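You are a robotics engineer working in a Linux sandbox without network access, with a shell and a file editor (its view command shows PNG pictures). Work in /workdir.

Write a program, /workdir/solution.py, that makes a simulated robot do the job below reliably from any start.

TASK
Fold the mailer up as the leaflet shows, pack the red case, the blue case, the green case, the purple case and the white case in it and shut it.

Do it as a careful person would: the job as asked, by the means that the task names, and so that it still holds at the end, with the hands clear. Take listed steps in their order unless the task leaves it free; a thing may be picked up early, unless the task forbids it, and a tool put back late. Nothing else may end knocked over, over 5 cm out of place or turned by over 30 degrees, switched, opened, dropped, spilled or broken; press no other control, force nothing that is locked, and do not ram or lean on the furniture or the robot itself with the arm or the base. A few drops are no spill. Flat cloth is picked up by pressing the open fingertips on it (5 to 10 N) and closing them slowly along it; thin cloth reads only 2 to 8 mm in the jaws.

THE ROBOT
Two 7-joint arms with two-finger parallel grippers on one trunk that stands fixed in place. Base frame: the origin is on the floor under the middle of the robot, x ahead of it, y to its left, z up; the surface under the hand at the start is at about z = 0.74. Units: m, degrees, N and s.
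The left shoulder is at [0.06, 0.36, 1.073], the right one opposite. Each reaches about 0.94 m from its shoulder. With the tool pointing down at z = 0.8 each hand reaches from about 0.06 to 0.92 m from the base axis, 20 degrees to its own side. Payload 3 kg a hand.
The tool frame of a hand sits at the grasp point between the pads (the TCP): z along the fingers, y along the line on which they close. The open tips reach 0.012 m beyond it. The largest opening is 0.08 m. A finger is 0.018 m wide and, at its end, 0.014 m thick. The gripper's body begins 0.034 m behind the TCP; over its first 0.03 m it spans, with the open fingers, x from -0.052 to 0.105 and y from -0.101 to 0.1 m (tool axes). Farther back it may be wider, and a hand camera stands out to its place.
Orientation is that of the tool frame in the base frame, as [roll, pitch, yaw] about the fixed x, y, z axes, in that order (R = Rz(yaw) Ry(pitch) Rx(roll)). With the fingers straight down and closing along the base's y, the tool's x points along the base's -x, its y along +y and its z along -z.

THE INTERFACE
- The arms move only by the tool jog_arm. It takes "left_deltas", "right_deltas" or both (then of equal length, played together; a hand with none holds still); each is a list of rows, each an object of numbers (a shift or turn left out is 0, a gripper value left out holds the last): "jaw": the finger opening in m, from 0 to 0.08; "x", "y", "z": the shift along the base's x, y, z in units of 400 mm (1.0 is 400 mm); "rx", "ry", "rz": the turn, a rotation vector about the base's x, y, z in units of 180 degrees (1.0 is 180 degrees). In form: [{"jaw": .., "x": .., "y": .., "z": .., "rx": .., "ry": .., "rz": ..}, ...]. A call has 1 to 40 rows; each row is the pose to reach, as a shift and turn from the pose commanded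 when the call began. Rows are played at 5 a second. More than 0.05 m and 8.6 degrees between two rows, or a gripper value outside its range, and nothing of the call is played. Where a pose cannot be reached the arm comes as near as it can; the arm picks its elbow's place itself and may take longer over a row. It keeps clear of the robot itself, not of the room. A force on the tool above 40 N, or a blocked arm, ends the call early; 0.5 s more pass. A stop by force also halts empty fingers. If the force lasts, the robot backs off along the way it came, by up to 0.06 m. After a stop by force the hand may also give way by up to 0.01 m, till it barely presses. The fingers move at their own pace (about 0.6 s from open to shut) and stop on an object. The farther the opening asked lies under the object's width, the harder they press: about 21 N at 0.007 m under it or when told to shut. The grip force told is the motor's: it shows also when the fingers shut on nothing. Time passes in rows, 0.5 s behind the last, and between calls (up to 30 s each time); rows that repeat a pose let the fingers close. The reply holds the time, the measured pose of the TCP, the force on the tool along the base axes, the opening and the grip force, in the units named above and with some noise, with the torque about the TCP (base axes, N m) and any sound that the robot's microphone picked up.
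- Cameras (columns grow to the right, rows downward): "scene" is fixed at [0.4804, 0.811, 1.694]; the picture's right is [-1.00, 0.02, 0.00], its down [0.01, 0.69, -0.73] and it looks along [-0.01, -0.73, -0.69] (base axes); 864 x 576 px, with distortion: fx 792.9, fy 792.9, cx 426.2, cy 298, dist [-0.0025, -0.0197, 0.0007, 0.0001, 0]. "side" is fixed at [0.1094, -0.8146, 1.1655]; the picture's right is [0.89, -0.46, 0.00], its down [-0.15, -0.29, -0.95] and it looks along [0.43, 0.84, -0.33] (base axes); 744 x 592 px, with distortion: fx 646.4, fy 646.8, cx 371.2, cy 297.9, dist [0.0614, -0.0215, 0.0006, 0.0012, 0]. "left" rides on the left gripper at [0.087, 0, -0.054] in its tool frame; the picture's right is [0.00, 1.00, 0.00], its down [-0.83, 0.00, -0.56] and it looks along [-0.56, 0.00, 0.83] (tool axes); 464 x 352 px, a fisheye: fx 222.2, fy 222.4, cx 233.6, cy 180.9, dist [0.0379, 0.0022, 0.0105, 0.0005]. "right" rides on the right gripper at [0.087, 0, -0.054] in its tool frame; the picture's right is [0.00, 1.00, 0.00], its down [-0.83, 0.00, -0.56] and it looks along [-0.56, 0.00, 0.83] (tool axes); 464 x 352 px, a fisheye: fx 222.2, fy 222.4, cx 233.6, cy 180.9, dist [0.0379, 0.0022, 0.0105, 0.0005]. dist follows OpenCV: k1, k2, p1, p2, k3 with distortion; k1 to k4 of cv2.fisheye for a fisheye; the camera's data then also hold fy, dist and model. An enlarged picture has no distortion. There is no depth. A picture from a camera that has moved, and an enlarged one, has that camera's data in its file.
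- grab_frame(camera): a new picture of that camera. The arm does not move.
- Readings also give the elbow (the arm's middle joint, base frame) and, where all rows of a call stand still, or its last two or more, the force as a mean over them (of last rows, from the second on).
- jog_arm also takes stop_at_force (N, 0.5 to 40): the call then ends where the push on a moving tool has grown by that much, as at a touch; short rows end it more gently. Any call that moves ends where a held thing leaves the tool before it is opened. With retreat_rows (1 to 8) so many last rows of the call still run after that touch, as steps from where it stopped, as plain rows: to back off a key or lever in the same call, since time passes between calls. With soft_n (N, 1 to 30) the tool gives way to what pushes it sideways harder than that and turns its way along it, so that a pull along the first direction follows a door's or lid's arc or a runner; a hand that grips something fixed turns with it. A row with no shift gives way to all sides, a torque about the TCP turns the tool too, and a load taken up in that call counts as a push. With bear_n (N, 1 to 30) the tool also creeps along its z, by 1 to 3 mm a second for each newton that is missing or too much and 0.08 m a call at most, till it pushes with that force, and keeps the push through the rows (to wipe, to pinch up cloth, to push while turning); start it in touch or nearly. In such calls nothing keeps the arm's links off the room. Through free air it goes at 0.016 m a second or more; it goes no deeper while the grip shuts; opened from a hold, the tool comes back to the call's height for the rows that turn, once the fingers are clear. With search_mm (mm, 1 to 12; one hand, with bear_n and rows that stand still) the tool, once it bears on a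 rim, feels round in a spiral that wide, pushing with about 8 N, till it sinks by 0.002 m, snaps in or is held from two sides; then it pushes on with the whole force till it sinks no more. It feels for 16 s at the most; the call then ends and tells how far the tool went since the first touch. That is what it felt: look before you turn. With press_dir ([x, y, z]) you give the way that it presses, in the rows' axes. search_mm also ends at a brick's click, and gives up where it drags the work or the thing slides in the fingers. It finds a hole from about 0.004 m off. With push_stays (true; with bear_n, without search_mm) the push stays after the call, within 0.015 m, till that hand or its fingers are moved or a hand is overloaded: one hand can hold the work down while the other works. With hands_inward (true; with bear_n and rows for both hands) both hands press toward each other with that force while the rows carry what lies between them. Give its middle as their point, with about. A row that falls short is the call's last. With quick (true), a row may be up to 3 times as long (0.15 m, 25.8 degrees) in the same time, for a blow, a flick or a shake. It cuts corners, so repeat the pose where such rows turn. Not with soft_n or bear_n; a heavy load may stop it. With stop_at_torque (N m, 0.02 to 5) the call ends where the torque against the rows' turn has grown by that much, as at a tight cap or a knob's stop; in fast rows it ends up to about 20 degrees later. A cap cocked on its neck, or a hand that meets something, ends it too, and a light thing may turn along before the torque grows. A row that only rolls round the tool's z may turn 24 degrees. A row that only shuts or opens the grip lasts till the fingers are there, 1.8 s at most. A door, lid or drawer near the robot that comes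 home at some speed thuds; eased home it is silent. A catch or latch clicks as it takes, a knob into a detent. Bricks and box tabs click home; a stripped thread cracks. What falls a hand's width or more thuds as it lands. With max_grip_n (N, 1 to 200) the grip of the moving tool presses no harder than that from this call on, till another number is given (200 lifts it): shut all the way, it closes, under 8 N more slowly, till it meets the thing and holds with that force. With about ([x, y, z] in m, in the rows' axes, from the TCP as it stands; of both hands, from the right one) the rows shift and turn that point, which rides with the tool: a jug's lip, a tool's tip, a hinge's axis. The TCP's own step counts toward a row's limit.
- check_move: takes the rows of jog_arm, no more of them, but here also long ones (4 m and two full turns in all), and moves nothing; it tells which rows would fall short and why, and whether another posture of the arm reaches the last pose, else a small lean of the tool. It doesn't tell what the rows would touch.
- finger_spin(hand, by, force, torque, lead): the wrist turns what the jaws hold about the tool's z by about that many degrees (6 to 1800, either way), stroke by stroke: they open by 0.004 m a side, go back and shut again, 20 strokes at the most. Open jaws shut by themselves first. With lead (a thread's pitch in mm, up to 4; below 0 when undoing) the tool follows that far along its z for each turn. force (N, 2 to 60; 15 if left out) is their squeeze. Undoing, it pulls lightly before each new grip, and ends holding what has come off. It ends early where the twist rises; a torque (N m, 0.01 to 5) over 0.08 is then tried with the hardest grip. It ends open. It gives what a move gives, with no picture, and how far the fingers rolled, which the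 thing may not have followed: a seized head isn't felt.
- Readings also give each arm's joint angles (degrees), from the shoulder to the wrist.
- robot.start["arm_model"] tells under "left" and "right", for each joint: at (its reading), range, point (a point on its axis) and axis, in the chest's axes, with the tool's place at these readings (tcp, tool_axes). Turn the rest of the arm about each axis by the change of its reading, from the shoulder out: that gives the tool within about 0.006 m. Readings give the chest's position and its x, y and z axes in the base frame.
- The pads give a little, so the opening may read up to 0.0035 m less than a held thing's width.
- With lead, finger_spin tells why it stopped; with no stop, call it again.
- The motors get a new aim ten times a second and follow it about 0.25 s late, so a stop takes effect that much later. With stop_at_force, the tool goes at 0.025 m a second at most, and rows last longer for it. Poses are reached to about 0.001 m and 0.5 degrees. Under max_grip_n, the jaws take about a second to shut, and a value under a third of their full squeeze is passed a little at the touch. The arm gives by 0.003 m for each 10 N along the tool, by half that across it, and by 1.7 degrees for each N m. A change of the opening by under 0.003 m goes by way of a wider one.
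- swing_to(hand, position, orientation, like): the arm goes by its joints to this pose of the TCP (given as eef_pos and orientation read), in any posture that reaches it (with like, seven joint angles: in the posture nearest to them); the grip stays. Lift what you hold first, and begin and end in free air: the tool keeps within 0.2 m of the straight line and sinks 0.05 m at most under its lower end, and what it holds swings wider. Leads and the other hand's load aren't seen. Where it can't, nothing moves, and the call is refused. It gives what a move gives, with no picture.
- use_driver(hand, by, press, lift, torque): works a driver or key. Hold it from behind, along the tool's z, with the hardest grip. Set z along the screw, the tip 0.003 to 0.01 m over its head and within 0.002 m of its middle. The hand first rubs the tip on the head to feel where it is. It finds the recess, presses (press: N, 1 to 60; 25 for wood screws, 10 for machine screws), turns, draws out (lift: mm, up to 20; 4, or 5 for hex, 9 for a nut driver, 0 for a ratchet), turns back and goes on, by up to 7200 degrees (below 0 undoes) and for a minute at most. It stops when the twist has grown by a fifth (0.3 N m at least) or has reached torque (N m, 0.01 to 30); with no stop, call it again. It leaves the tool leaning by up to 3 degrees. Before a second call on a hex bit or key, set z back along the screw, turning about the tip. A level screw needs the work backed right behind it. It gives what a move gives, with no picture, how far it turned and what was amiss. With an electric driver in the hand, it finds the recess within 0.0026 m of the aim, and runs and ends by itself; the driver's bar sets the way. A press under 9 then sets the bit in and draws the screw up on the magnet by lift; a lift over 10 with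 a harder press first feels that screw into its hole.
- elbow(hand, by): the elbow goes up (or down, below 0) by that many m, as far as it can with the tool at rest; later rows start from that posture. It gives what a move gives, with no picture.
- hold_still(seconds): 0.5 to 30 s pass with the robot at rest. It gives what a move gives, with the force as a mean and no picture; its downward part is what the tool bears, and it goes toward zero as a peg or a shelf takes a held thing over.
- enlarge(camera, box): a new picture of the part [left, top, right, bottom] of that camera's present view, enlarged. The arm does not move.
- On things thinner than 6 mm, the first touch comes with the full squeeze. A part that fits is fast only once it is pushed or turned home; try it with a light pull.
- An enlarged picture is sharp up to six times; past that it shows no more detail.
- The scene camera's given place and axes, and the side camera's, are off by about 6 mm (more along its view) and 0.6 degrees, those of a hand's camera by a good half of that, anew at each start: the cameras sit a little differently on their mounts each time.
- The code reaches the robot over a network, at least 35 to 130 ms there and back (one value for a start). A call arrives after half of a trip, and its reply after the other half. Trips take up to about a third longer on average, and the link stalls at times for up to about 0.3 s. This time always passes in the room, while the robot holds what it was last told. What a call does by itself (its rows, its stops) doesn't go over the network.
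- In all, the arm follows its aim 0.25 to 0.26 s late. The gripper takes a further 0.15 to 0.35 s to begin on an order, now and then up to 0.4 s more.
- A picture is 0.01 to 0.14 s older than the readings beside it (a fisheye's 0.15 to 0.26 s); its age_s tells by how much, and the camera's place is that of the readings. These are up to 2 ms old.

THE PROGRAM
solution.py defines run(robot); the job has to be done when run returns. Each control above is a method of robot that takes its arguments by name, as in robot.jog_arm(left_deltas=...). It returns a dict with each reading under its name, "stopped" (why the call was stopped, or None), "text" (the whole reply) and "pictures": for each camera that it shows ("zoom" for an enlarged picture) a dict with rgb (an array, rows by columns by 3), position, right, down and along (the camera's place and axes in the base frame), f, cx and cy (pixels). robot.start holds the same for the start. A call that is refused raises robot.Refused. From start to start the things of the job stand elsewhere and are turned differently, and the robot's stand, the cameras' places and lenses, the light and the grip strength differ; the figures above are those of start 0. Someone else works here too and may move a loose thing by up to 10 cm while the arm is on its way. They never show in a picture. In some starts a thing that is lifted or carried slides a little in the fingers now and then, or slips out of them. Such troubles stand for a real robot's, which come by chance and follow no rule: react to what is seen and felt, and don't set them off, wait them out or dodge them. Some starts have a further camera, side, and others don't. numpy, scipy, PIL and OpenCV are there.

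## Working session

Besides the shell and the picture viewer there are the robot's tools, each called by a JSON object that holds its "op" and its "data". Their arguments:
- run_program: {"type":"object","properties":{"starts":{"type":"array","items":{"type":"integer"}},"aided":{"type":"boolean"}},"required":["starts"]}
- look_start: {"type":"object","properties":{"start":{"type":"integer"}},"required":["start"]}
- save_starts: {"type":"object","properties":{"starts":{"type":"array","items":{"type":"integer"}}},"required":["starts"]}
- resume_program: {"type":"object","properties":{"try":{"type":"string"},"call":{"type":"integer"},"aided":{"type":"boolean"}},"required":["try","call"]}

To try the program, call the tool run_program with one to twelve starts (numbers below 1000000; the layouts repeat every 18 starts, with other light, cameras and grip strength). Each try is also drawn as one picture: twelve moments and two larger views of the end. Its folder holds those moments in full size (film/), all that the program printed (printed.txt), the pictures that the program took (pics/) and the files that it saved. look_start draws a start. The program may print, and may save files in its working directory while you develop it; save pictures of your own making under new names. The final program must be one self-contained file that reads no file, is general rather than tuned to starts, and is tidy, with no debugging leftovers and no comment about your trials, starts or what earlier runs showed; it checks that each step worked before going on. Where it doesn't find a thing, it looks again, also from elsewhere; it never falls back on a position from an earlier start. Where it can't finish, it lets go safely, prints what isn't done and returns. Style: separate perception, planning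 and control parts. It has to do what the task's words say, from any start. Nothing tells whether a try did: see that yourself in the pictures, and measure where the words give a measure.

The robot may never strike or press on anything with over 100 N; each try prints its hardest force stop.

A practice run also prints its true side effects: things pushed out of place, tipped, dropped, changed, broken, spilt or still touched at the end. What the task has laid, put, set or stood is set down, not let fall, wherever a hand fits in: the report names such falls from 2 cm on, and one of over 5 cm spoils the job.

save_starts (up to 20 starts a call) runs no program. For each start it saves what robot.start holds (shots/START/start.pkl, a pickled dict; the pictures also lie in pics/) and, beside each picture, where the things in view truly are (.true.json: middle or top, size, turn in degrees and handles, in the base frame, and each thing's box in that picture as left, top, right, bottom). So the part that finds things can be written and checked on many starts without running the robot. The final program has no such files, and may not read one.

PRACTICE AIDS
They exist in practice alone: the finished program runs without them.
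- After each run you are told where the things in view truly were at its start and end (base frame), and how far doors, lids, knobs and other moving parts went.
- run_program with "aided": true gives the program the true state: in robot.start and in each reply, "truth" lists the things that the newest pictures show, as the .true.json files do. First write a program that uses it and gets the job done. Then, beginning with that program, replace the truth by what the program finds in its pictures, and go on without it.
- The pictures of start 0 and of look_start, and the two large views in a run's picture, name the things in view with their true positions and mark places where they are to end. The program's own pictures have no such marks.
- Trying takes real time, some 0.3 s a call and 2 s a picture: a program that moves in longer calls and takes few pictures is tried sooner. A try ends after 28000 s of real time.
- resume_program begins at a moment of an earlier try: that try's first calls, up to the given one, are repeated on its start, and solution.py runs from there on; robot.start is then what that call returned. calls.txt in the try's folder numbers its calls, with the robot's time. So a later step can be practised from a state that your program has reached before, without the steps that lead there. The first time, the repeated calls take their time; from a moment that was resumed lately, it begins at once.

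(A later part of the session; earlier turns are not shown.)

```bash
cd /workdir && sed -n 1,330p src/d_ctrl.py
```

```text
# ======================================================================================================================
# Control
# ======================================================================================================================

class Hitch(Exception):
    """A move did not go as planned."""


@dataclass
class Pin:
    """A hand that holds the mailer down."""
    hand: str
    force: float
    frame: Frame            # of the mailer
    offset: np.ndarray      # from the hand to that frame
    renewals: int = 1


class Arms:
    """The robot's arms and hand cameras, in the table frame."""

    def __init__(self, robot):
        self.robot, self.readings = robot, robot.start
        self.aims = {hand: self.measured(hand) for hand in SHOULDER}
        self.mounts = {hand: np.zeros(6) for hand in SHOULDER}
        self.jaws = {hand: self.opening(hand) for hand in SHOULDER}     # as last ordered
        self.greys = {}
        self.clicks = 0
        self.pin = None

    def measured(self, hand):
        axes = Rotation.from_euler('xyz', self.readings[f'{hand}_orientation'], degrees=True).as_matrix()
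        return Pose(np.array(self.readings[f'{hand}_eef_pos']) * 1000 - TABLE_Z * UP, axes)

    def force(self, hand):
        return np.array(self.readings.get(f'{hand}_mean force', self.readings[f'{hand}_wrist_force']))

    def opening(self, hand):
        return self.readings[f'{hand}_opening'] * 1000

    def wait(self, seconds):
        self.readings = self.robot.hold_still(seconds=seconds)

    def view(self, hand):
        picture = self.robot.grab_frame(camera=hand)['pictures'][hand]
        view = View(hand, picture, self.opening(hand), self.mounts[hand], self.greys.get(hand))
        self.greys[hand] = view.grey
        return view

    def swing_elbow(self, hand, swivel, rise=0.0):
        """In free air, swings an elbow outward to this angle of the upper arm's joint, with the wrist the usual way round."""
        turn, pitch, before, elbow, forearm, wrist, flange = self.readings[f'{hand}_joint angles']
        twist = 0.6 * (ELBOW_UP - swivel)
        like = [turn + before - swivel, max(pitch, 0.4 * swivel), swivel, elbow, twist, abs(wrist), flange + 0.7 * (forearm - twist)]
        position = list(self.readings[f'{hand}_eef_pos'] + UP * rise / 1000)
        with suppress(self.robot.Refused):
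            self.readings = self.robot.swing_to(hand=hand, position=position, orientation=self.readings[f'{hand}_orientation'], like=like)
        self.aims[hand] = self.measured(hand)

    def twisted(self, hand):
        joints = self.readings[f'{hand}_joint angles']
        return abs(joints[2] - ELBOW_UP) > 35 or abs(joints[4]) > 90

    def raise_elbows(self):
        for hand in SHOULDER:
            if self.twisted(hand) and self.aims[hand].at[2] > TRAVEL_HEIGHT - 30:
                self.swing_elbow(hand, ELBOW_UP)

    def hold_down(self, pin):
        self.pin = pin
        self.move({pin.hand: [self.aims[pin.hand]] * 9}, bear_n=pin.force, push_stays=True, press_dir=[0, 0, -1])

    def _follow_pin(self, moved):
        """The mailer goes with the hand that holds it down, which yields a little."""
        if self.pin and self.pin.hand in moved:
            self.pin = None
        elif self.pin:
            self.pin.frame.origin[:2] = self.measured(self.pin.hand).at[:2] + self.pin.offset

    def _renew_pin(self, stopped):
        """Holds the mailer down again if a jolt made that hand let go."""
        pin = self.pin
        if not (pin and pin.renewals and f'({pin.hand} hand)' in stopped):
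            return False
        self.aims[pin.hand] = self.measured(pin.hand)
        self.hold_down(replace(pin, renewals=pin.renewals - 1))
        return True

    def _deltas(self, hand, poses):
        """Rows for jog_arm. Small changes of the opening are left out, since the jaws would open wide for them."""
        aim, jaw, rows = self.aims[hand], self.jaws[hand], []
        for pose in poses:
            turn = Rotation.from_matrix(pose.axes @ aim.axes.T).as_rotvec() / np.pi
            rows.append(dict(zip(('x', 'y', 'z', 'rx', 'ry', 'rz'), map(float, (*(pose.at - aim.at) / 400, *turn)))))
            if pose.jaw is not None and abs(pose.jaw - jaw) > 3.2:
                jaw = float(np.clip(pose.jaw, 0, 80))
                rows[-1]['jaw'] = jaw / 1000
        return rows

    def _note_jaw(self, hand, played, stopped):
        """Keeps track of the ordered opening; a stop halts empty fingers where they are."""
        self.jaws[hand] = [self.jaws[hand], *(row['jaw'] * 1000 for row in played if 'jaw' in row)][-1]
        if stopped and self.readings[f'{hand}_grasp_force'] < 12:
            self.jaws[hand] = self.opening(hand)

    def _note_aim(self, hand, poses, reply, touched_in, options):
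        """Keeps track of the commanded pose, from which the next rows count."""
        measured = self.measured(hand)
        if touched_in:
            before, after = [self.aims[hand], *poses][touched_in - 1:touched_in + 1]
            way = (after.at - before.at) / (np.linalg.norm(after.at - before.at) + 1e-9)
            self.aims[hand] = Pose(after.at + way * (way @ (measured.at - after.at)), after.axes)
        elif reply['stopped'] or 'out of reach' in reply['text']:
            self.aims[hand] = measured
        elif 'bear_n' in options:
            self.aims[hand] = poses[-1].at_height(measured.at[2] - 0.3 * self.force(hand)[2]).opened(None)
        else:
            self.aims[hand] = poses[-1].opened(None)

    def settle(self, hand, gain):
        """In free air, moves the noted aim part of the way to the measured pose, or all the way if that is far off."""
        aim, measured = self.aims[hand], self.measured(hand)
        self.aims[hand], = interpolate(hand, aim, measured, [1 if np.linalg.norm(aim.at - measured.at) > 5 else gain])

    def move(self, paths, step=40.0, turn=8.0, carrying=False, exact=True, **options):
        """Takes the hands along their paths. Tells whether a touch that was asked for ended the move.

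        A move that need not be exact cuts across what lies a little out of reach, and ends quietly where the arm cannot follow."""
        rows = rows_along(self.aims, paths, step, turn)
        while all(rows.values()):
            deltas = {f'{hand}_deltas': self._deltas(hand, poses[:40]) for hand, poses in rows.items()}
            try:
                self.readings = reply = self.robot.jog_arm(**deltas, **options)
            except self.robot.Refused as refusal:
                raise Hitch(f'a move was refused: {refusal}') from refusal
            text = reply['text']
            self.clicks += ''.join(re.findall(r'heard:.*', text)).count('click')
            stop = re.search(r'(?:stopped in|as the arm can:) row (\d+)', text)
            played = int(stop[1]) if stop else 40
            touched = 'as much as was asked' in text
            for hand, poses in rows.items():
                self._note_jaw(hand, deltas[f'{hand}_deltas'][:played], reply['stopped'])
                self._note_aim(hand, poses[:40], reply, touched and min(played, len(poses)), options)
            self._follow_pin(() if 'bear_n' in options else paths)
            if touched:
                return True
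            if reply['stopped'] and (carrying or 'held thing left' not in text) and not self._renew_pin(reply['stopped']):
                raise Hitch(reply['stopped'])
            for distance, angle in re.findall(r'short by ([\d.]+) m and ([\d.]+)', text):
                if float(angle) > 3 or float(distance) > (0.005 if exact or 'stretched' not in text else 0.05):
                    if exact:
                        raise Hitch('a pose was out of reach')
                    return False
            rows = rows_along(self.aims, {hand: poses[played:] for hand, poses in rows.items()}, step, turn)
        return False

    def way_for(self, hand, poses):
        """Where the other hand has to go, if it is idle, to let this one pass through the poses."""
        other = other_hand(hand)
        idle, side = self.aims[other], np.sign(SHOULDER[other][1])
        points = np.concatenate([np.linspace(a.at, b.at, 6) for a, b in zip([self.aims[hand], *poses], poses)])
        gap = 245 + 60 * max(abs(pose.axes[1, 1]) for pose in (*poses, idle))
        ahead = points[:, 0] - idle.at[0]
        needed = (side * points[:, 1] + np.sqrt(np.clip(gap ** 2 - 0.3 * ahead ** 2, 0, None))).max()
        if idle.at[2] < 75 or side * idle.at[1] > needed - 10:
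            return {}
        return {other: Pose(vec(min(idle.at[0], 720), side * needed, 200), tool(90 * side))}

    def arrived(self, hand, goal):
        return np.linalg.norm(self.measured(hand).at - goal.at) < 12 and angle_between(self.measured(hand), goal) < 5

    def travel(self, goals):
        """Takes the empty hands to poses in free air. An arm that falls short in an awkward posture is straightened out."""
        if len(goals) == 1:
            (hand, goal), = goals.items()
            goals = {**self.way_for(hand, [goal]), **goals}
        self._cross(goals)
        if stuck := [hand for hand, goal in goals.items()
                     if not self.arrived(hand, goal) and self.twisted(hand) and self.aims[hand].at[2] > 70]:
            for hand in stuck:
                self.swing_elbow(hand, ELBOW_UP, max(0, TRAVEL_HEIGHT - self.aims[hand].at[2]))
            self._cross(goals)
        if any(goal.jaw is not None and abs(self.opening(hand) - goal.jaw) > 5 for hand, goal in goals.items()):
            self.wait(1)
        for hand, goal in goals.items():
            if not self.arrived(hand, goal):
                raise Hitch('a pose was out of reach')
            self.settle(hand, 0.25)

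    def _cross(self, goals):
        """Up, across and down; one hand after the other where they might meet."""
        starts = {hand: self.aims[hand] for hand in goals}
        rises = {hand: max(0, TRAVEL_HEIGHT - start.at[2]) for hand, start in starts.items()}
        turns = [list(goals)]
        if len(goals) == 2:
            left, right = (np.linspace(starts[hand].at[:2], goals[hand].at[:2], 10) for hand in ('left', 'right'))
            gaps = np.linalg.norm(left - right, axis=1)
            if gaps[0] < 250:
                rises = dict.fromkeys(goals, max(rises.values()))
            if gaps.min() < min(240, gaps[0] - 20, gaps[-1] - 20):
                left_first = np.linalg.norm(left[-1] - right[0]) > np.linalg.norm(right[-1] - left[0])
                turns = [[hand] for hand in sorted(goals, reverse=not left_first)]
        for hands in turns:
            self.move({hand: [starts[hand].shifted(z=rises[hand]), goals[hand].at_height(max(goals[hand].at[2], TRAVEL_HEIGHT)),
                              goals[hand], goals[hand]] for hand in hands}, exact=False, max_grip_n=200)


class Hand:
    """One hand, working in a frame."""

    def __init__(self, arms, name, frame=Frame()):
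        self.arms, self.name, self.frame = arms, name, frame

    @property
    def aim(self):
        return self.frame.from_table(self.arms.aims[self.name])

    @property
    def measured(self):
        return self.frame.from_table(self.arms.measured(self.name))

    @property
    def force(self):
        return self.frame.turn.T @ self.arms.force(self.name)

    @property
    def opening(self):
        return self.arms.opening(self.name)

    def path(self, poses):
        return {self.name: [self.frame.to_table(pose) for pose in poses]}

    def go(self, *poses, **options):
        return self.arms.move(self.path(poses), **options)

    def travel(self, pose):
        self.arms.travel({self.name: self.frame.to_table(pose)})

    def grip(self, jaw, **options):
        self.go(*[self.aim.opened(jaw)] * 3, **options)

    def offset(self, pose):
        """The aim that gets the hand to a pose against a springy load, going by how far the arm gave way so far."""
        return pose.shifted(*np.clip(self.aim.at - self.measured.at, -5, 5))

    def steer(self, *poses):
        self.go(*map(self.offset, poses))

    def descend(self, pose):
        """Comes down to a pose, feeling for anything in the way."""
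        if self.go(pose, step=5, stop_at_force=5):
            raise Hitch('something was in the way of the fingers')
        if np.linalg.norm(self.force) < 2:
            self.arms.settle(self.name, 0.4)

    def lower(self, pose):
        self.travel(pose.at_height(max(pose.at[2] + 20, 58)))
        self.descend(pose)

    def feel_for(self, pose):
        """From just above, finds a surface that should stop the hand at this pose."""
        if not self.go(pose.shifted(z=-5), step=0.8, stop_at_force=2):
            raise Hitch('the fingers found nothing to stand on')

    def touch(self, pose):
        self.lower(pose.shifted(z=4.5))
        self.feel_for(pose)

    def hold_down(self, force):
        """Presses on the mailer till the hand is moved again."""
        self.arms.hold_down(Pin(self.name, force, self.frame, self.frame.origin[:2] - self.arms.measured(self.name).at[:2]))

    def pin(self, pose, force):
        self.travel(pose.at_height(TRAVEL_HEIGHT))
        self.arms.swing_elbow(self.name, ELBOW_OUT)
        self.touch(pose)
        self.hold_down(force)

    def pin_card(self, y, force, jaw=56):
        """The hand leans outward, away from the working one."""
        self.pin(fingertip((-72, y, CARD), tool(180, 8), (FINGER_WIDTH / 2, 0), jaw), force)


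def pry_up(hand, hinge, y, length):
    """Presses on the free edge of a flat panel and lifts it by friction. Returns how far off its place the edge was."""
    hand.touch(blade((hinge + length + 5, y, 0.2)))
    pressing, advance = hand.aim.shifted(z=0.3), 8
    for _ in range(6):
        pressing = pressing.shifted(x=-advance)
        hand.go(*[pressing] * 3, step=1.2)
        if hand.force[0] > 11:
            break
        advance = min((13 - hand.force[0]) / 2.5, 4)
    else:
        raise Hitch('the finger did not meet the edge of the card')
    preload = hand.measured.at[0] - pressing.at[0]
    offset = hand.measured.at[0] - FINGER_WIDTH / 2 - hinge - length
    arc = [(length - preload * (1 - angle / 125)) * heading(angle) for angle in (*range(1, 10), *np.arange(10, 51, 2.5))]
    hand.go(*[pressing.shifted(x=out + preload - length, z=up) for out, up in arc])
    hand.go(blade((hinge + length + 5 + offset, y, arc[-1][1] - 4)), step=8)
    return offset


def fold_panel(hand, hinge, y, length, angle, top, dwell):
    """Folds a panel that now stands at `angle` inward to `top` and holds it there, since the card springs back."""
    def holding(fold, gap):
        out, up = folding_tip(fold, length)
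        return blade((hinge + out + gap, y, up))

    if angle < 14:
        hinge += pry_up(hand, hinge, y, length)
        hand.go(holding(15, 4.5).shifted(z=5), holding(15, 4.5).shifted(z=0.5), step=5)
    else:
        hand.lower(holding(15, 8).shifted(z=2))
    hand.go(*[holding(fold, -1.5) for fold in (*range(20, 101, 5), 100, 100)])
    if hand.force[0] < 1.2:
        hand.go(holding(60, 10))
        raise Hitch('the finger slipped over the edge of the card')
    hand.go(*[holding(fold, -1.5) for fold in steps(100, top, 5)])
    hand.arms.wait(dwell)
    hand.go(*[holding(fold, 2) for fold in steps(top, 70, 10)], holding(70, 8).shifted(z=25))


def fold_ear(hand, end):
    beside = ear_push(0, end).shifted(x=17)
    hand.lower(beside.shifted(y=-55 * end))
    hand.go(beside, step=12)
    hand.go(*[ear_push(angle, end) for angle in np.linspace(0, 158, 22)])
```

```bash
cd /workdir && cat src/e_job.py; cat dev/debug.py dev/x_drop.py
```

```text
# ======================================================================================================================
# The job
# ======================================================================================================================

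class Unfinished(Exception):
    """The job cannot be taken further."""


class Job:
    def __init__(self, robot):
        self.arms = Arms(robot)
        self.mailer = self.table = self.station = None
        self.cases = {}
        self.packed = {}        # places in the mailer frame
        self.failed_grips = []

    def stages(self):
        return [('finding the mailer and the cases', self.survey),
                ('folding up the sides', self.fold_sides),
                ('bringing the mailer to the edge of the table', self.go_to_station),
                ('folding in the ears', self.fold_ears),
                ('folding and latching the front wall', self.fold_front),
                ('folding the wings', self.fold_wings),
                ('folding the flap and the back wall', self.fold_back),
                ('packing the cases', self.pack),
                ('shutting the lid', self.shut),
                ('taking the hands clear', self.withdraw)]

    # ---- Looking ----

    def views(self, middle, spread, height, inward=False, lean=0.0):
        """Pictures from both hands, held on either side of a place."""
        with suppress(Hitch):
            self.arms.travel({hand: Pose(vec(middle[0], middle[1] + side * spread, height), tool(90 * side if inward else 180, lean), 80)
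                              for hand, side in (('left', 1), ('right', -1))})
        views = [self.arms.view(hand) for hand in SHOULDER]
        self.arms.raise_elbows()
        return views

    def wide_views(self, x=580):
        return self.views((x, 0), 150, 330, lean=-12)

    def near_views(self, focus=PIVOT):
        return self.views(placed(focus, self.mailer.pose), 130, TRAVEL_HEIGHT, inward=True)

    def low_views(self):
        return self.views(placed(PIVOT, self.mailer.pose) - (60, 0), 130, 150)

    def close_view(self, place):
        hand = min(SHOULDER, key=lambda hand: stretch(hand, place))
        with suppress(Hitch):
            self.arms.travel({hand: Pose(vec(*place, TRAVEL_HEIGHT), tool(180), 80)})
        return self.arms.view(hand)

    def survey(self):
        for x in 580, 480, 680:
            views = self.wide_views(x)
            fit = fit_mailer(views, search_mailer(views, Mailer(vec(600, 0, 0)), range(-180, 180, 6)))
            self.mailer = fit.mailer
            if fit.matched > 0.3:
                views += self.low_views() + self.near_views()
                fit = fit_mailer(views, self.mailer, calibrate=True)
                self.mailer, self.arms.mounts = fit.mailer, fit.mounts
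                self.cases = find_cases(views, CASES, *WORKSPACE)
                self.table = map_table(views, self.mailer, self.cases.values())
                if fit.matched > 0.75 and self.table:
                    break
        else:
            raise Unfinished('the mailer or the edge of the table was not found')
        for name in CASES:
            if name not in self.cases:
                self.search_case(name)
        self.station = choose_station(self.table, self.mailer)

    def look(self, *unsure):
        """Measures where the mailer and the loose cases are now, and the folds that have just been worked on."""
        views = []
        focus = vec(0, np.clip(PANELS[unsure[0]].hinge[1], -40, 100)) if {'front wall', 'flap'} & set(unsure) else PIVOT
        for vantage, turn in (partial(self.near_views, focus), 30), (self.low_views, 30), (self.wide_views, 180):
            views += vantage()
            fit = refit_mailer(views, self.mailer, unsure, turn)
            if fit.matched > 0.6:
                self.mailer = fit.mailer
                self.track_cases(views)
                return
        raise Unfinished('the mailer could not be made out')

    def track_cases(self, views):
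        """Follows the upright cases from where they were. A packed one counts as such till it is seen outside."""
        for name, case in self.cases.items() if self.gape() > 60 else ():
            place = placed(self.packed[name], self.mailer.pose) if name in self.packed else case.pose[:2]
            seen = not case.tumbled and self.find_case(views, name, place, 110)
            if seen and self.packed.pop(name, None) is not None and self.mailer.holds(seen.pose):
                self.packed[name] = self.mailer.local(seen.pose)

    def find_case(self, views, name, place, reach):
        """Notes where a case is, if it shows within reach of a place."""
        case = find_cases(views, [name], place, reach).get(name)
        if case and self.mailer.holds(case.pose):
            case = find_cases(views, [name], case.pose[:2], 15, CASE_HEIGHT + CARD).get(name, case)
        if case:
            self.cases[name] = case
        return case

    def find_fallen(self, name, place):
        """Notes how a case lies that may have tumbled near a place. It counts as upright only if its ring shows on top."""
        middle = np.clip(place[:2], (430, -200), (720, 200))
        views = self.views(middle, 130, TRAVEL_HEIGHT, inward=True) + self.views(middle - (40, 0), 130, TRAVEL_HEIGHT)
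        case = fit_block(views, name, self.table.places_near(place[:2], 130))
        if case and not (case.lies_flat() and self.find_case(views, name, case.pose[:2], 10)):
            self.cases[name] = case
        return case

    def search_case(self, name):
        """Looks all over the table for a case that is not where it was thought to be, then closely at what resembles it."""
        middle, views = placed(PIVOT, self.mailer.pose), []
        for vantage in [self.near_views, self.wide_views] + [partial(self.views, (x, middle[1]), 210, 200) for x in (700, 560, 430)]:
            views += vantage()
            if self.find_case(views[-2:], name, *WORKSPACE):
                return
        for place in likely_places(views, [name], *WORKSPACE)[name]:
            if self.find_case([self.close_view(place)], name, place, 60):
                return
        if not (name in self.cases and self.find_fallen(name, self.cases[name].pose)):
            raise Unfinished(f'the {name} case was not found')

    # ---- Trying ----

    def hands(self, side=None):
        """The hand on a side of the mailer and the other one, in a frame in which that side is +x."""
        side = side or lead_side(self.station)
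        frame = Frame(self.mailer.pose, side)
        return [Hand(self.arms, hand_at(self.mailer.pose, s), frame) for s in (side, -side)]

    def make_way(self, hand, poses):
        if goals := self.arms.way_for(hand, poses):
            self.arms.move({other: [self.arms.aims[other].at_height(200), goal] for other, goal in goals.items()})

    def let_go(self):
        """Opens fingers that hold card, and lifts the working hand off while the mailer is still held down."""
        for name in SHOULDER:
            hand = Hand(self.arms, name)
            with suppress(Hitch):
                if self.arms.readings[f'{name}_grasp_force'] > 5 and hand.opening > 0.8:
                    hand.grip(hand.opening + 18)
                if self.arms.pin and self.arms.pin.hand != name:
                    hand.go(hand.aim.at_height(max(hand.aim.at[2], 110)), step=15)

    def attempt(self, action, expected, done, tries=4):
        """Repeats an action, which should leave the folds as expected, till a look shows that it is done."""
        for _ in range(tries):
            if done():
                return
            self.make_room()
            try:
                action()
            except Hitch as hitch:
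                print(f'Looking again: {hitch}')
            self.let_go()
            self.mailer = self.mailer.moved(folds=expected)
            self.look(*expected)
        if not done():
            raise Unfinished(f'it did not work in {tries} tries')

    def fold(self, name):
        return self.mailer.folds.get(name, 0)

    # ---- Folding ----

    def fold_sides(self):
        for side in 1, -1:
            name = f'side{side:+}'

            def action():
                lead, helper = self.hands(side)
                helper.pin_card(0, 28)
                fold_panel(lead, 96.5, 0, 37.5, self.fold(name), 160, 12)

            self.attempt(action, {name: 93, f'front ear{side:+}': -36, f'back ear{side:+}': -36}, lambda: self.fold(name) > 76, 6)

    def fold_ears(self):
        for side in 1, -1:
            ears = {f'front ear{side:+}': -1, f'back ear{side:+}': 1}

            def action():
                lead, helper = self.hands(side)
                helper.pin_card(0, 24, 44)
                for name, end in ears.items():
                    if self.fold(name) < 83:
                        fold_ear(lead, end)
                right_side(lead)

            self.attempt(action, dict.fromkeys(ears, 87), lambda: min(map(self.fold, ears)) >= 83, 6)

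    def at_station(self):
        off = self.mailer.pose - self.station
        return abs(off[:2] @ heading(self.table.edge[2])) < 6 and np.hypot(*off[:2]) < 25 and abs(wrap(off[2])) < 5

    def go_to_station(self):
        def action():
            slide = plan_slide(self.mailer.pose, self.station)
            self.make_way(slide.hand, [Frame(pose).to_table(slide.grip) for pose in [self.mailer.pose, *slide.poses[::-4][::-1]]])
            slide_mailer(self.arms, self.mailer, slide)
            self.mailer = self.mailer.moved(self.station)

        self.attempt(action, {}, self.at_station)

    def fold_front(self):
        clicks = self.arms.clicks

        def action():
            lead, helper = self.hands(-lead_side(self.station))      # the nearer arm would be cramped at the table's edge
            helper.pin_card(85, 23, 80)
            raise_front(lead, *map(self.fold, ('front wall', 'wall top', 'inner wall')))
            press_inner_wall(lead)
            squeeze_front(lead)
            helper.go(helper.aim.at_height(70), Pose(vec(-170, 60, TRAVEL_HEIGHT), tool(180)))
            latch_front(lead, lambda: self.arms.clicks >= clicks + 2)

        self.attempt(action, {'front wall': 90, 'wall top': 82, 'inner wall': 97}, lambda: self.fold('front wall') > 80)

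    def fold_wings(self):
        for side in 1, -1:
            name = f'wing{side:+}'

            def action():
                lead, helper = self.hands(side)
                helper.pin_card(155, 28, 40)
                fold_panel(lead, 91.8, 155, 30, self.fold(name), 158, 10)

            self.attempt(action, {name: 95}, lambda: self.fold(name) > 80, 6)

    def fold_back(self):
        def flap():
            lead, helper = self.hands()
            hold_front_wall(helper, 4.5)
            crease_flap(lead)
            tip_mailer(helper, 0)

        def back_wall():
            lead, helper = self.hands()
            hold_front_wall(helper, 4.5)
            raise_back_wall(lead, helper)

        self.attempt(flap, {'flap': 65}, lambda: self.fold('flap') > 45)
        self.attempt(back_wall, {'back wall': 24}, lambda: self.fold('back wall') > 14)

    def gape(self):
        return 180 - self.fold('back wall') - self.fold('lid')

    def shut(self):
        def action():
            lead, helper = self.hands()
            if self.gape() < 18:
                press_lid(lead)
            else:
                shut_lid(lead, helper, self.fold('back wall'), self.fold('lid'), max(0, 80 - self.table.depth(self.mailer.pose[:2])))

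        self.attempt(action, {'back wall': 90, 'lid': 90}, lambda: self.gape() < 7, 6)
        if len(self.packed) < len(CASES):
            raise Unfinished('a case came out of the mailer again')

    def withdraw(self):
        with suppress(Hitch):
            self.arms.travel({hand: Pose(vec(500, 300 * side, 300), tool(180), 80) for hand, side in (('left', 1), ('right', -1))})

    # ---- Moving cases ----

    def reserved(self):
        """Distance of each cell of the table from the room that the folding still needs."""
        if self.at_station():
            polygons = [placed(STATION_ROOM, self.mailer.pose)]
        else:
            narrow = self.mailer.moved(folds={'side+1': 90, 'side-1': 90})
            polygons = [placed(STATION_ROOM, self.station)] + plan_slide(self.mailer.pose, self.station).swept(narrow)
        if min(self.fold('side+1'), self.fold('side-1')) <= 76:
            polygons += [placed(SIDES_ROOM, self.mailer.pose)]
        if self.fold('front wall') < 20:
            polygons += [placed(EARS_ROOM, pose) for pose in (self.mailer.pose, self.station)]
        return clearance(self.table.grid, self.table.grid.mask(polygons))

    def obstacles(self, name):
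        return Obstacles(self.table, self.mailer, [case for case in self.cases.values() if case.name != name], self.failed_grips)

    def make_room(self):
        """Moves loose cases out of the way of the folding."""
        for _ in range(12):
            reserved = self.reserved()
            in_the_way = [name for name, case in self.cases.items()
                          if name not in self.packed and self.table.grid.value(reserved, case.outline()).min() < 4]
            if not in_the_way:
                return
            name = min(in_the_way, key=lambda name: choose_grasp(self.cases[name], self.obstacles(name))[1])
            try:
                self.park(name, reserved)
            except Hitch as hitch:
                print(f'Looking again: {hitch}')
                self.look()
        raise Unfinished('the cases could not be moved out of the way')

    def hover(self, hand, pose):
        self.arms.travel({hand: pose.shifted(z=58).opened(52)})

    def approach(self, name):
        """Brings a hand over a case, as its own camera then sees it. Returns the grasp."""
        for _ in range(6):
            case = self.cases[name]
            grasp = choose_grasp(case, self.obstacles(name))[0]
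            self.hover(grasp.hand, grasp.pose(case.pose, case.height))
            if case.tumbled:
                return grasp
            if hidden := not self.find_case([self.arms.view(grasp.hand)], name, case.pose[:2], 110):
                self.search_case(name)
            seen = self.cases[name]
            if seen.tumbled:
                raise Hitch(f'the {name} case has tumbled')
            turn = wrap(seen.pose[2] - grasp.azimuth, 90)
            if np.linalg.norm(seen.pose[:2] - case.pose[:2]) < 10 and abs(turn) < 10:
                if hidden:
                    self.hover(grasp.hand, grasp.pose(case.pose, case.height))
                return replace(grasp, azimuth=grasp.azimuth + turn)
        raise Hitch(f'the {name} case was not where it had been seen')

    def carry(self, name, hand, start, way, goal):
        """Moves a case with a hand that is over it, and notes where it is afterward."""
        case = self.cases[name]
        self.make_way(hand, [*way, goal])
        try:
            move_case(Hand(self.arms, hand), start, way, goal)
        except Hitch:
            self.failed_grips.append(vec(*case.pose[:2], bearing(start.axes[:, 0])))
            self.find_fallen(name, self.arms.aims[hand].at)
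            raise
        self.cases[name] = Case(name, vec(*goal.at[:2], bearing(goal.axes[:, 0])))
        if case.tumbled:
            self.find_fallen(name, goal.at)

    def set_down(self, name, grasp, place, azimuth, through=()):
        """Takes a case to a place on the table or in the mailer, by way of some others."""
        case = self.cases[name]
        height = (CASE_HEIGHT if case.lies_flat() else CASE_WIDTH - 2) / 2 + CARD * self.mailer.holds(place)
        way = [grasp.pose(point, CASE_HEIGHT / 2 + LIFT) for point in through]
        goal = replace(grasp, azimuth=azimuth, lean=0 if self.mailer.holds(place) else grasp.lean).pose(place, height)
        self.carry(name, grasp.hand, grasp.pose(case.pose, case.height), way, goal)

    def park(self, name, reserved):
        grasp = self.approach(name)
        parking = choose_parking(self.table, self.cases[name], grasp.hand, self.obstacles(name), reserved)
        if parking is None:
            raise Unfinished(f'there is no room to put the {name} case aside')
        self.set_down(name, grasp, parking[0], grasp.azimuth if grasp.lean else parking[1])

    def right_case(self, name):
        """Takes a tumbled case beside the mailer and rolls it over there, always the same way, till its ring is on top."""
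        grasp = self.approach(name)
        case, azimuth = self.cases[name], self.mailer.pose[2] - 90
        place = choose_rolling_place(self.mailer, self.obstacles(name))
        crosswise = abs(case.tilt) > 30 and abs(wrap(grasp.azimuth - case.pose[2], 180)) > 45
        self.set_down(name, grasp, place, azimuth - 90 * crosswise * np.sign(SHOULDER[grasp.hand][1]),
                      way_round_lid(self.mailer, case.pose, grasp.hand))
        hand = min(SHOULDER, key=lambda hand: abs(stretch(hand, place) - 600))
        for rolls in range(7):
            case = self.cases[name]
            if not case.tumbled or rolls > 4 and case.lies_flat():
                return
            start, goal = plan_roll(hand, case, place, azimuth)
            self.hover(hand, start)
            self.carry(name, hand, start, [], goal)
        raise Hitch(f'the {name} case would not roll over')

    def pack(self):
        """A tumbled case is left till last, when there is room to right it."""
        for _ in range(4 * len(CASES)):
            self.make_room()
            loose = [name for name in CASES if name not in self.packed]
            if not loose:
                return
            try:
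                self.pack_case(min(loose, key=lambda name: self.cases[name].tumbled))
            except Hitch as hitch:
                print(f'Looking again: {hitch}')
                self.look()
        raise Unfinished('the cases could not all be packed')

    def pack_case(self, name):
        if choose_grasp(self.cases[name], self.obstacles(name))[0].lean > 2:
            self.park(name, self.reserved())
        if self.cases[name].tumbled:
            self.right_case(name)
        grasp = self.approach(name)
        place, pose = self.cases[name].pose, self.mailer.pose
        slot = choose_slot(self.packed.values(), self.mailer.local(place))
        azimuth = pose[2] - 90 if abs(slot[0]) > 20 else pose[2] + 180 * (grasp.hand != hand_at(pose, 1))
        self.set_down(name, grasp, placed(slot, pose), azimuth, way_round_lid(self.mailer, place, grasp.hand))
        self.look()
        if not self.cases[name].merit:
            self.find_fallen(name, self.cases[name].pose)
        if lies_packed(self.mailer, self.cases[name]):
            self.packed[name] = self.mailer.local(self.cases[name].pose)


def run(robot):
    job = Job(robot)
    stages = job.stages()
    for number, (_, stage) in enumerate(stages):
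        try:
            stage()
        except (Unfinished, Hitch) as trouble:
            job.let_go()
            print(f'Stopped, since {trouble}. Not done: ' + '; '.join(name for name, _ in stages[number:]) + '.')
            return
    print('The mailer is folded, packed and shut.')


# ---------------- development wrapper ----------------
import pickle, sys, base64, time, traceback
np.set_printoptions(precision=1, suppress=True, linewidth=220)
LOG=open('log.txt','w')
def log(*a): print(*a,file=LOG); LOG.flush()
TN={'front wall':'front wall','wall top':'wall top','inner wall':'inner wall','back wall':'back wall','lid':'lid','flap':'lid flap'}
for _s,_w in ((1,'right'),(-1,'left')):
    TN.update({f'side{_s:+}':_w+' side',f'front ear{_s:+}':_w+' front ear',f'back ear{_s:+}':_w+' back ear',f'wing{_s:+}':_w+' lid wing'})
def short(n): return ''.join(w[0] for w in n.replace('+1','').replace('-1','').split())+('+' if '+' in n else '-' if '-' in n else '')
class Spy:
    def __init__(s,robot,n=0):
        s.r=robot; s.Refused=robot.Refused; s.n=n; s.T={}; s.now={}; s.job=None; s.last={}; s.t=0
        s.start=robot.start
        if 'left_eef_pos' not in s.start: s.start=robot.hold_still(seconds=.5); s.n+=1
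        s.take(s.start)
    def take(s,r):
        s.now={t['name']:t for t in r.get('truth') or []}; s.T.update(s.now); s.t=r.get('time',s.t)
    def truth(s):
        m=s.T.get('mailer')
        if not m: return None
        return Mailer(vec(*np.array(m['centre'][:2])*1000,m['yaw']),{k:s.T['mailer '+v]['now'] for k,v in TN.items() if 'mailer '+v in s.T})
    def __getattr__(s,name):
        def call(**kw):
            r=getattr(s.r,name)(**kw); s.n+=1; s.take(r)
            if 'time' not in r: return r
            f=sys._getframe(1); names=[]; fr=None
            while f:
                c=f.f_code.co_name; o=f.f_locals.get('self')
                if isinstance(o,Hand) and fr is None: fr=o.frame
                if c not in ('move','go','run','attempt','call','<lambda>','action') and f.f_code.co_filename==Job.look.__code__.co_filename: names.append(c)
                f=f.f_back
            fr=fr or (Frame(s.job.mailer.pose) if s.job and s.job.mailer else Frame())
            o=f"{s.n} {s.t:.0f}s {'<'.join(names[:2])}"
            for h in SHOULDER:
                if h+'_deltas' in kw or np.linalg.norm(r[h+'_wrist_force'])>2.5:
                    p=fr.turn.T@(np.array(r[h+'_eef_pos'])*1000-TABLE_Z*UP-fr.origin); F=fr.turn.T@np.array(r.get(h+'_mean force',r[h+'_wrist_force']))
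                    o+=f" |{h[0]} {p[0]:.0f},{p[1]:.1f},{p[2]:.1f} F{F[0]:.0f},{F[1]:.0f},{F[2]:.0f} j{r[h+'_opening']*1000:.1f}/{r[h+'_grasp_force']:.0f}" if h+'_deltas' in kw else f" |{h[0]} y{p[1]:.1f} F{np.linalg.norm(F):.0f}"
            if 'move_case' in names:
                h=[h for h in SHOULDER if h+'_deltas' in kw][0]; tcp=np.array(r[h+'_eef_pos'])*1000; R=Rotation.from_euler('xyz',r[h+'_orientation'],degrees=True).as_matrix()
                cs=[t for n_,t in s.T.items() if n_.endswith(' case')]
                if cs:
                    t=min(cs,key=lambda t:np.linalg.norm(np.array(t['centre'])*1000-tcp)); o+=f" {t['name'][0]}{((np.array(t['centre'])*1000-tcp)@R).round().astype(int)} t{t.get('tilt')}"
            if name=='swing_to' or 'other arm' in r['text']: o+=' J'+str([np.round(r[h+'_joint angles']).astype(int).tolist() for h in SHOULDER])
            m=s.truth()
            if m:
                ch={k:v for k,v in m.folds.items() if abs(v-s.last.get(k,0))>=2}; s.last.update(ch)
                o+=' | '+' '.join(f'{short(k)}={v:.0f}' for k,v in ch.items())
                if 'pose' not in s.last or np.abs(wrap(m.pose-s.last['pose'])).max()>1.5 or abs(s.T['mailer']['tilt']-s.last['tilt'])>1.5:
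                    s.last['pose']=m.pose; s.last['tilt']=s.T['mailer']['tilt']; q=fr.turn.T@(vec(*m.pose[:2],0)-fr.origin); o+=f" M{q[0]:.1f},{q[1]:.1f},{m.pose[2]:.0f} t{s.last['tilt']}"
            extra=[l.replace('out of reach, approached as far as the arm can','OOR').replace('the force on the tool passed its limit','passed its').replace('(the readings are from after the stop); the commanded pose is now the measured one','')[:130] for l in r['text'].split('\n') if l.strip() and not l.startswith(('left_','right_','time:','chest','left joints','right joints','stops so far'))]
            extra=[re.sub(r'stopped in row (\d+) .*held thing left.*',r'LEFT\1',l) for l in extra]; extra=['touch' if 'as much as was asked' in l else l for l in extra]
            log(o,*extra); return r
        return call
    def snap(s,name,cam='side',at=(0,0,30),size=300):
        try: c=s.r.grab_frame(camera=cam)['pictures'][cam]
        except s.Refused: cam='scene'; c=s.r.grab_frame(camera=cam)['pictures'][cam]
        m=s.truth() or s.job.mailer; d=vec(*placed(at[:2],m.pose),at[2]+TABLE_Z)/1000-c['position']; z=d@c['along']
        u=c['cx']+c['f']*(d@c['right'])/z; v=c['cy']+c['f']*(d@c['down'])/z
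        H,W=c['rgb'].shape[:2]; w=c['f']*size/2000/z; hh=w*H/W; u=np.clip(u,w,W-w); v=np.clip(v,hh,H-hh)
        im=np.ascontiguousarray(s.r.enlarge(camera=cam,box=[int(u-w),int(v-hh),int(u+w),int(v+hh)])['pictures']['zoom']['rgb'][...,::-1]); s.n+=2
        cv2.putText(im,name,(5,22),0,0.7,(0,255,255),2); cv2.imwrite(f's_{s.n:03d}.png',im)
TRUE_FOLDS=False; SPY=None; VIEWS=[]
_view=Arms.view
def view(self,hand):
    v=_view(self,hand); VIEWS.append(dict(n=SPY.n,hand=hand,pic={k:x for k,x in v.picture.items()},opening=self.opening(hand),mount=v.mount,grey=v.grey,T=dict(SPY.T),guess=SPY.job.mailer and (SPY.job.mailer.pose,SPY.job.mailer.folds))); return v
Arms.view=view
_refit=refit_mailer
def refit_mailer(views,guess,unsure,turn):
    t=time.process_time(); f=_refit(views,guess,unsure,turn); m=SPY.truth(); o=f'  FIT {len(views)}v matched {f.matched:.2f} cpu {time.process_time()-t:.1f}'
    if m: o+=f' err {wrap(f.mailer.pose-m.pose)} '+' '.join(f"{short(k)}={v:.0f}/{m.folds.get(k,-99):.0f}" for k,v in f.mailer.folds.items() if k in unsure or abs(v-m.folds.get(k,0))>6)
    else: o+=f' {f.mailer.pose} '+' '.join(f"{short(k)}={f.mailer.folds[k]:.0f}" for k in unsure)
    if m and TRUE_FOLDS: f.mailer.folds.update({k:max(0,m.folds[k]) for k in f.mailer.folds if k in m.folds}); f.matched=max(f.matched,.61)
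    log(o); return f
_find=find_cases
def find_cases(views,names,centre,reach,*a,**k):
    F=_find(views,names,centre,reach,*a,**k); o=''
    for n in names:
        t=SPY.T.get(n+' case'); c=F.get(n)
        if c is None:
            if len(views)!=2: o+=f' {n}:none'
        elif t:
            e=np.linalg.norm(c.pose[:2]-np.array(t['centre'][:2])*1000); a_=wrap(c.pose[2]-t['yaw'],90)
            if e>3 or abs(a_)>4 or len(views)==1: o+=f' {n}:{c.pose[:2].round()} m{c.merit:.2f} e{e:.1f} a{a_:.0f}'
    if o: log('  CASES',o)
    return F
_fb=fit_block
def fit_block(views,name,places):
    b=_fb(views,name,places); t=SPY.T.get(name+' case')
    log('  BLOCK',name,b and f'{b.pose.round()} h{b.height:.0f} tilt {b.tilt:.0f} m{b.merit:.2f}',*([f"true tilt {t['tilt']} z{t['centre'][2]*1000-740:.0f} err {(vec(*b.pose[:2],b.height+740)-np.array(t['centre'])*1000).round()} at {SPY.job.mailer.local(np.array(t['centre'])*1000).round()}"] if t and b else []))
    return b
_print=print
def print(*a,**k):
    _print(*a,**k)
    if 'file' not in k: _print('  PRINT',*a,file=LOG)
def state(job):
    plain=lambda o:{k:v for k,v in vars(o).items()}
    t=job.table
    return dict(mailer=job.mailer and plain(job.mailer),cases={n:plain(c) for n,c in job.cases.items()},packed=dict(job.packed),
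        table=t and (np.packbits(t.free),t.edge),mounts=job.arms.mounts,greys=job.arms.greys,n=SPY.n,
        rest={k:v for k,v in vars(job).items() if k not in ('arms','mailer','cases','packed','table')})
def restore(job,S):
    job.mailer=Mailer(**S['mailer']); job.cases={n:Case(**c) for n,c in S['cases'].items()}; job.packed=S['packed']
    g=Grid((200,-600),(1100,600),3.0); job.table=Table(g,np.unpackbits(S['table'][0])[:g.shape[0]*g.shape[1]].reshape(g.shape).astype(bool),S['table'][1])
    job.arms.mounts=S['mounts']; job.arms.greys=S['greys']; vars(job).update(S['rest'])
def run(robot):
    global SPY
    import zlib
    S=STATE and pickle.loads(zlib.decompress(base64.b64decode(STATE)))
    SPY=Spy(robot,S['n'] if S else 0); SPY.job=job=Job(SPY); states={}
    if S: restore(job,S)
    try:
        for k,(name,stage) in list(enumerate(job.stages()))[FIRST:LAST+1]:
            states[k]=state(job); log(f'#### {k} {name} (call {SPY.n}, {SPY.t:.0f} s)'); stage()
            if k==0: log('  mailer',job.mailer.pose,'edge',job.table.edge,'station',job.station,'lead',lead_side(job.station))
        states[LAST+1]=state(job); log('#### END',SPY.n,f'{SPY.t:.0f} s')
    except (Unfinished,Hitch) as e:
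        log('#### FAILED',e); print('FAILED',e); job.let_go()
    except Exception:
        log('#### CRASH',traceback.format_exc()); raise
    finally:
        pickle.dump(states,open('states.pkl','wb')); pickle.dump(VIEWS,open('views.pkl','wb'))
        m=SPY.truth()
        if m: log('  TRUE clicks',job.arms.clicks,' '.join(f'{short(k)}={v:.0f}' for k,v in m.folds.items()),'|',' '.join(f"{n[0]}{Frame(m.pose).from_table(Pose(np.array(SPY.T[n+' case']['centre'])*1000-740*UP,np.eye(3))).at.round()}t{SPY.T[n+' case']['tilt']}" for n in CASES if n+' case' in SPY.T))

_mc=move_case; _N=[0]
def move_case(hand,start,way,goal):
    m=SPY.job.mailer; rng=np.random.default_rng(int(SPY.t*10)%100000)
    name=min(SPY.job.cases.values(),key=lambda c:np.linalg.norm(c.pose[:2]-start.at[:2])).name
    if not m.holds(goal.at) or name in _N or len(_N)>3 or (name!='white' and (rng.random()<0.4 or len(_N)>2)): return _mc(hand,start,way,goal)
    _N.append(name); side=np.sign(m.local(start.at)[0])
    at=vec(*placed((side*(96+rng.choice([-1,1])*rng.uniform(5,17)),rng.uniform(-25,30)),m.pose),goal.at[2]+LIFT)
    drop=Pose(at,tool(m.pose[2]-90+rng.uniform(-25,25)))
    hand.go(start.shifted(z=22),start,step=5,stop_at_force=5); hand.grip(0,max_grip_n=200)
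    hand.go(start.shifted(z=LIFT),*way,drop,drop,step=25,exact=False); hand.grip(60); release_case(hand); log('  DROP',name)
    raise Hitch('forced drop')
```

```bash
cd /workdir && sed -n 331,561p src/d_ctrl.py; ls runs | tail -12
```

```text
    hand.arms.wait(4)
    hand.go(*[ear_push(angle, end) for angle in steps(158, 70, 16)], ear_push(70, end).shifted(z=50))


def right_side(hand):
    """Pushes a side, which gives way when its ears are folded, upright again."""
    hand.lower(blade((116, 0, 26)))
    hand.go(blade((94, 0, 26)), step=2, stop_at_force=3)
    hand.go(blade((108, 0, 26)), blade((108, 0, 50)))


def slide_mailer(arms, mailer, slide):
    hand = Hand(arms, slide.hand, Frame(mailer.pose))
    hand.lower(slide.grip.opened(26))
    hand.grip(0, max_grip_n=15)
    try:
        if hand.opening < 0.8:
            raise Hitch('the fingers missed the side wall')
        arms.move({slide.hand: [Frame(pose).to_table(slide.grip) for pose in slide.poses]}, carrying=True)
    finally:
        hand.grip(26)


def raise_front(hand, wall, top, inner):
    """Stands the overhanging front up from these folds and brings it over the ears, with a finger on either side of the wall."""
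    if top + inner > 70:
        hand.lower(front_wall_push(wall).shifted(y=-12))
        hand.go(*[front_wall_push(fold) for fold in steps(wall, 86, 2)])
        hand.go(*[front_wall_push(86, jaw) for jaw in (72, 64, 56, 48, 41, 34, 34, 34)])
        hand.go(*[astride_front(34, roll) for roll in (35, 30, 25, 20, 15)])
        return
    start = front_push(wall, top, inner)
    hand.lower(start.shifted(y=-12))
    if wall < 10:
        if not hand.go(start.shifted(y=6), step=0.8, stop_at_force=2):
            raise Hitch('the finger did not meet the front edge')
        shift, wall = hand.measured.at[1] - start.at[1] - 0.5, 36
        hand.go(*[front_push(fold, top + min(fold, 7), inner + min(fold, 5), np.interp(fold, (0, 6, 36), (4, 7, 0))).shifted(y=shift)
                  for fold in (*np.arange(0, 6, 0.8), *range(6, wall + 1, 2))])
    hand.go(*[front_push(fold, top + 8, inner + 5) for fold in steps(wall, 88, 3)])
    hand.arms.wait(5)
    for folds in np.array_split(steps(top + 8, 86, 3), 4):
        hand.go(*[front_push(90, fold, inner + 6) for fold in folds])
    hand.go(*[astride_front(37, 17)] * 3, step=3)


def press_inner_wall(hand):
    """Slides down astride the front wall, which turns the inner wall down; eases off where that catches."""
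    for _ in range(5):
        for z in 32, 28, 24, 20, 14, 8, 5:
            hand.go(*[astride_front(z, np.interp(z, (28, 33), (0, 8)))] * 3, step=2, max_grip_n=200)
            if hand.force[2] > 14:
                break
        else:
            return
        hand.go(*[astride_front(37, 17)] * 3, step=3)
    raise Hitch('the inner wall would not go down')


def squeeze_front(hand):
    """Brings the inner wall up against the front wall; its tabs scrape over the floor."""
    for jaw in 26, 22, 18, 14:
        hand.go(*[near_pad((LEAD_X, -57.5, 5), 0, jaw)] * 3)
    for pull, lift in (0, 0), (2, 0), (0, 1), (4, 1), (0, 0), (6, 2):
        hand.go(*[Pose(vec(LEAD_X, -52.5 - pull, 17.5 + lift), tool(0), 0)] * 6, step=2)
        if hand.opening < 11:
            break
    if not 7 < hand.opening < 14:
        raise Hitch('the inner wall did not come up against the front wall')


def latch_front(hand, latched):
    """Eases the grip and slides down the squeezed walls till their tabs click into the floor."""
    wall = Pose(vec(LEAD_X, -52.5, 17.5), tool(0))
    for grip, z in (14, 15), (14, 13), (11, 12), (11, 11), (8, 10), (8, 9), (6, 9), (14, 7):
        hand.go(*[wall.at_height(z)] * 3, step=1, max_grip_n=grip)
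        if latched() or hand.force[2] > 26:
            break
    hand.go(wall, step=3)
    hand.grip(24, max_grip_n=200)
    hand.go(*[Pose(vec(LEAD_X, -28, 22), tool(0), 80)] * 3, step=8)


def hold_front_wall(hand, tilt):
    """Takes the mailer by its front wall and tips it forward, which lifts the lid's end off the table."""
    wall = Pose(vec(-55, -53, 27), tool(180))
    hand.lower(wall.opened(30))
    hand.grip(0, max_grip_n=200)
    if not 6 < hand.opening < 13:
        hand.grip(30)
        raise Hitch('the fingers missed the front wall')
    tip_mailer(hand, tilt)


def tip_mailer(hand, tilt):
    foot = vec(-55, -58, 0)
    hand.go(Pose(foot + rot('x', tilt) @ (0, 5, 27), rot('x', tilt) @ tool(180)), turn=1.5)


def crease_flap(hand):
    """Pinches the flap up against a finger that stands on the lid."""
    preload, top = vec(-11.4, 0), 111
    hand.lower(flap_pinch((FLAP_LENGTH + 7, -8), 0, -14))
    hand.go(flap_pinch((FLAP_LENGTH + 7, -8), 0, -10))
    hand.go(*[flap_pinch((FLAP_LENGTH, -8), 12, -10)] * 5, max_grip_n=15)
    hand.go(*[flap_pinch(preload + (FLAP_LENGTH - k, 9.5 * k - 8), None, 10 * k - 10) for k in steps(0, 1, 0.2)])
    hand.go(*[flap_pinch(preload + (FLAP_LENGTH - 1, 1.5), None, 8, 1.2)] * 2, step=2)
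    path, jaw = [], 100
    for angle in range(21, top + 1, 3):
        pose = flap_pinch(preload + flap_tip(angle), np.interp(angle, (20, 45, 80), (6, 4, 1.5)), 8, 1.2)
        if pose.jaw < jaw - 3.2 or angle == top:
            jaw = pose.jaw
        path.append(pose.opened(jaw))
    hand.go(*path)
    hand.arms.wait(2)
    clear = preload + (0.9 * FLAP_LENGTH, 0.6 * FLAP_LENGTH)
    hand.go(*[flap_pinch(preload + flap_tip(90), 0, 8, 1.2)] * 2, *[flap_pinch(clear, 0, 8, 1.2)] * 2)
    hand.go(flap_pinch(clear, None, -2), flap_pinch(clear, None, -60), step=15)


def raise_back_wall(lead, helper):
    """Lifts the lid by its nose till the back wall's fold is set; the helper holds the tipped mailer."""
    lead.lower(far_pad((LEAD_X, 212, 3), -10, 80))
    lead.go(far_pad((LEAD_X, 199, 3), -10, 80), *map(nose_lift, (4, 6, 8, 11, 14)), step=15)
    tip_mailer(helper, 0)
    lead.go(*map(nose_lift, (*steps(14, 66, 4), *steps(66, 20, 6))), far_pad((LEAD_X, 205, 130), 0, 80))


def stop_front(hand, setback):
    """Pushes the mailer back by the front wall. It is pressed against these fingers from now on, which keeps it square."""
    hand.lower(front_stop(-12))
    hand.go(*[front_stop(2 + setback)] * 3, step=3)
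    hand.frame.origin += hand.frame.turn @ (0, hand.measured.at[1] - front_stop(0).at[1], 0)


def swing_lid_over(hand, wall, lid):
    """Stands the back wall up from these folds and brings the lid down till its flap hangs over the front wall."""
    hand.lower(lid_swing(wall - 5, lid).shifted(y=12))
    bent = min(lid + 12, 85 - TUCK_GAPE)
    hand.go(lid_swing(wall - 5, lid), lid_swing(wall, lid), lid_swing(wall + 3, lid + 5),
            *[lid_swing(angle, bent) for angle in steps(wall + 4, 90, 3)])
    hand.go(*map(lid_press, steps(90 - bent, TUCK_GAPE, 3)), lid_press(TUCK_GAPE))


def tuck_flap(back, front):
    """One hand bends the flap under while the other lowers the lid. Tells whether the flap went in behind the front wall.

    The fingers slide up the flap all the time, which wedges the lid under the other hand so that the mailer cannot back away."""
    back.steer(*[lid_press(TUCK_GAPE)] * 3)
    front.go(front.aim.shifted(y=-20), *[flap_push(TUCK_GAPE, 45, 24).shifted(y=-15)] * 2, step=15)
    front.arms.settle(front.name, 0.5)
    front.go(*[flap_push(TUCK_GAPE, flap, np.interp(flap, (65, 110), (24, 19))) for flap in (*steps(45, 110, 4), 110)])
    for gape, flap, distance in (21, 114, 18), (18, 112, 16), (15, 110, 14), (12, 104, 12), (9, 96, 8):
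        goals = {back: lid_press(gape), front: flap_push(gape, flap, distance)}
        back.arms.move({name: path for hand, goal in goals.items() for name, path in hand.path([hand.offset(goal)] * 4).items()})
        if back.force[2] > 18:
            return False
    return True


def press_home(hand):
    """Presses down a lid whose flap is in, and gives its fold time to set."""
    for gape in 6, 2, -2:
        hand.steer(*[lid_press(gape)] * 4)
        if hand.force[2] > 22:
            break
    hand.arms.wait(5)


def shut_lid(back, front, wall, lid, setback):
    """The hand leaves along the lid's arc, so that a lid that springs open does not shove the mailer."""
    stop_front(front, setback)
    swing_lid_over(back, wall, lid)
    try:
        tucked = tuck_flap(back, front)
    finally:
        front.go(front.aim.shifted(y=-10, z=2), from_front((-85, 45), 45), step=15)
    if tucked:
        press_home(back)
    back.go(*map(lid_press, steps(10, 80, 7)), lid_swing(50, 35).shifted(y=15), exact=False)
    if not tucked:
        raise Hitch('the flap would not go in')


def press_lid(hand):
    """Presses home a lid that has come up a little."""
    home = Pose(vec(20, -32, 38 + TIP), tool(0), 0)
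    hand.lower(home.shifted(z=45))
    hand.go(home, step=2, stop_at_force=8)


def lower_case(hand, pose):
    """Lowers a held case, which should stand at this pose of the hand, till it bears on something."""
    if not hand.go(pose.shifted(z=5), step=5, stop_at_force=3):
        hand.go(pose.shifted(z=-6), step=1, stop_at_force=2)


def release_case(hand):
    hand.grip(44)
    hand.go(hand.aim.shifted(z=20), *[hand.aim.at_height(85)] * 2, step=20)


def move_case(hand, start, way, goal):
    """Takes a case from one pose of the hand to another, low over the table. If that fails, it is put back."""
    def holding():
        return CASE_HEIGHT - 4 < hand.opening < CASE_WIDTH + 2.5

    if hand.go(start.shifted(z=22), start, step=5, stop_at_force=5):
        raise Hitch('something was in the way of the fingers')
    hand.grip(0, max_grip_n=200)
    if not holding():
        hand.grip(52)
        raise Hitch('the fingers did not close on the case')
    try:
        hand.go(start.shifted(z=LIFT), step=15, carrying=True, exact=False)
        hand.go(*way, *[goal.shifted(z=LIFT)] * 2, step=25, carrying=True, exact=False)
        if not holding():
            raise Hitch('the case slipped out of the fingers')
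        if not hand.arms.arrived(hand.name, goal.shifted(z=LIFT)):
            raise Hitch('a pose was out of reach')
        lower_case(hand, goal)
        if hand.aim.at[2] > goal.at[2] + 12:
            raise Hitch('something was in the way of the case')
    except Hitch:
        if holding():
            with suppress(Hitch):
                hand.go(hand.aim.at_height(goal.at[2] + LIFT), *way[::-1], start.shifted(z=LIFT), step=25, exact=False)
            lower_case(hand, hand.aim.at_height(start.at[2]))
        raise
    finally:
        release_case(hand)
085_start104
085_start105
086_start4
087_start4
088_start4
089_start4
090_start4
091_start4
092_start64
092_start65
092_start66
092_start68
```

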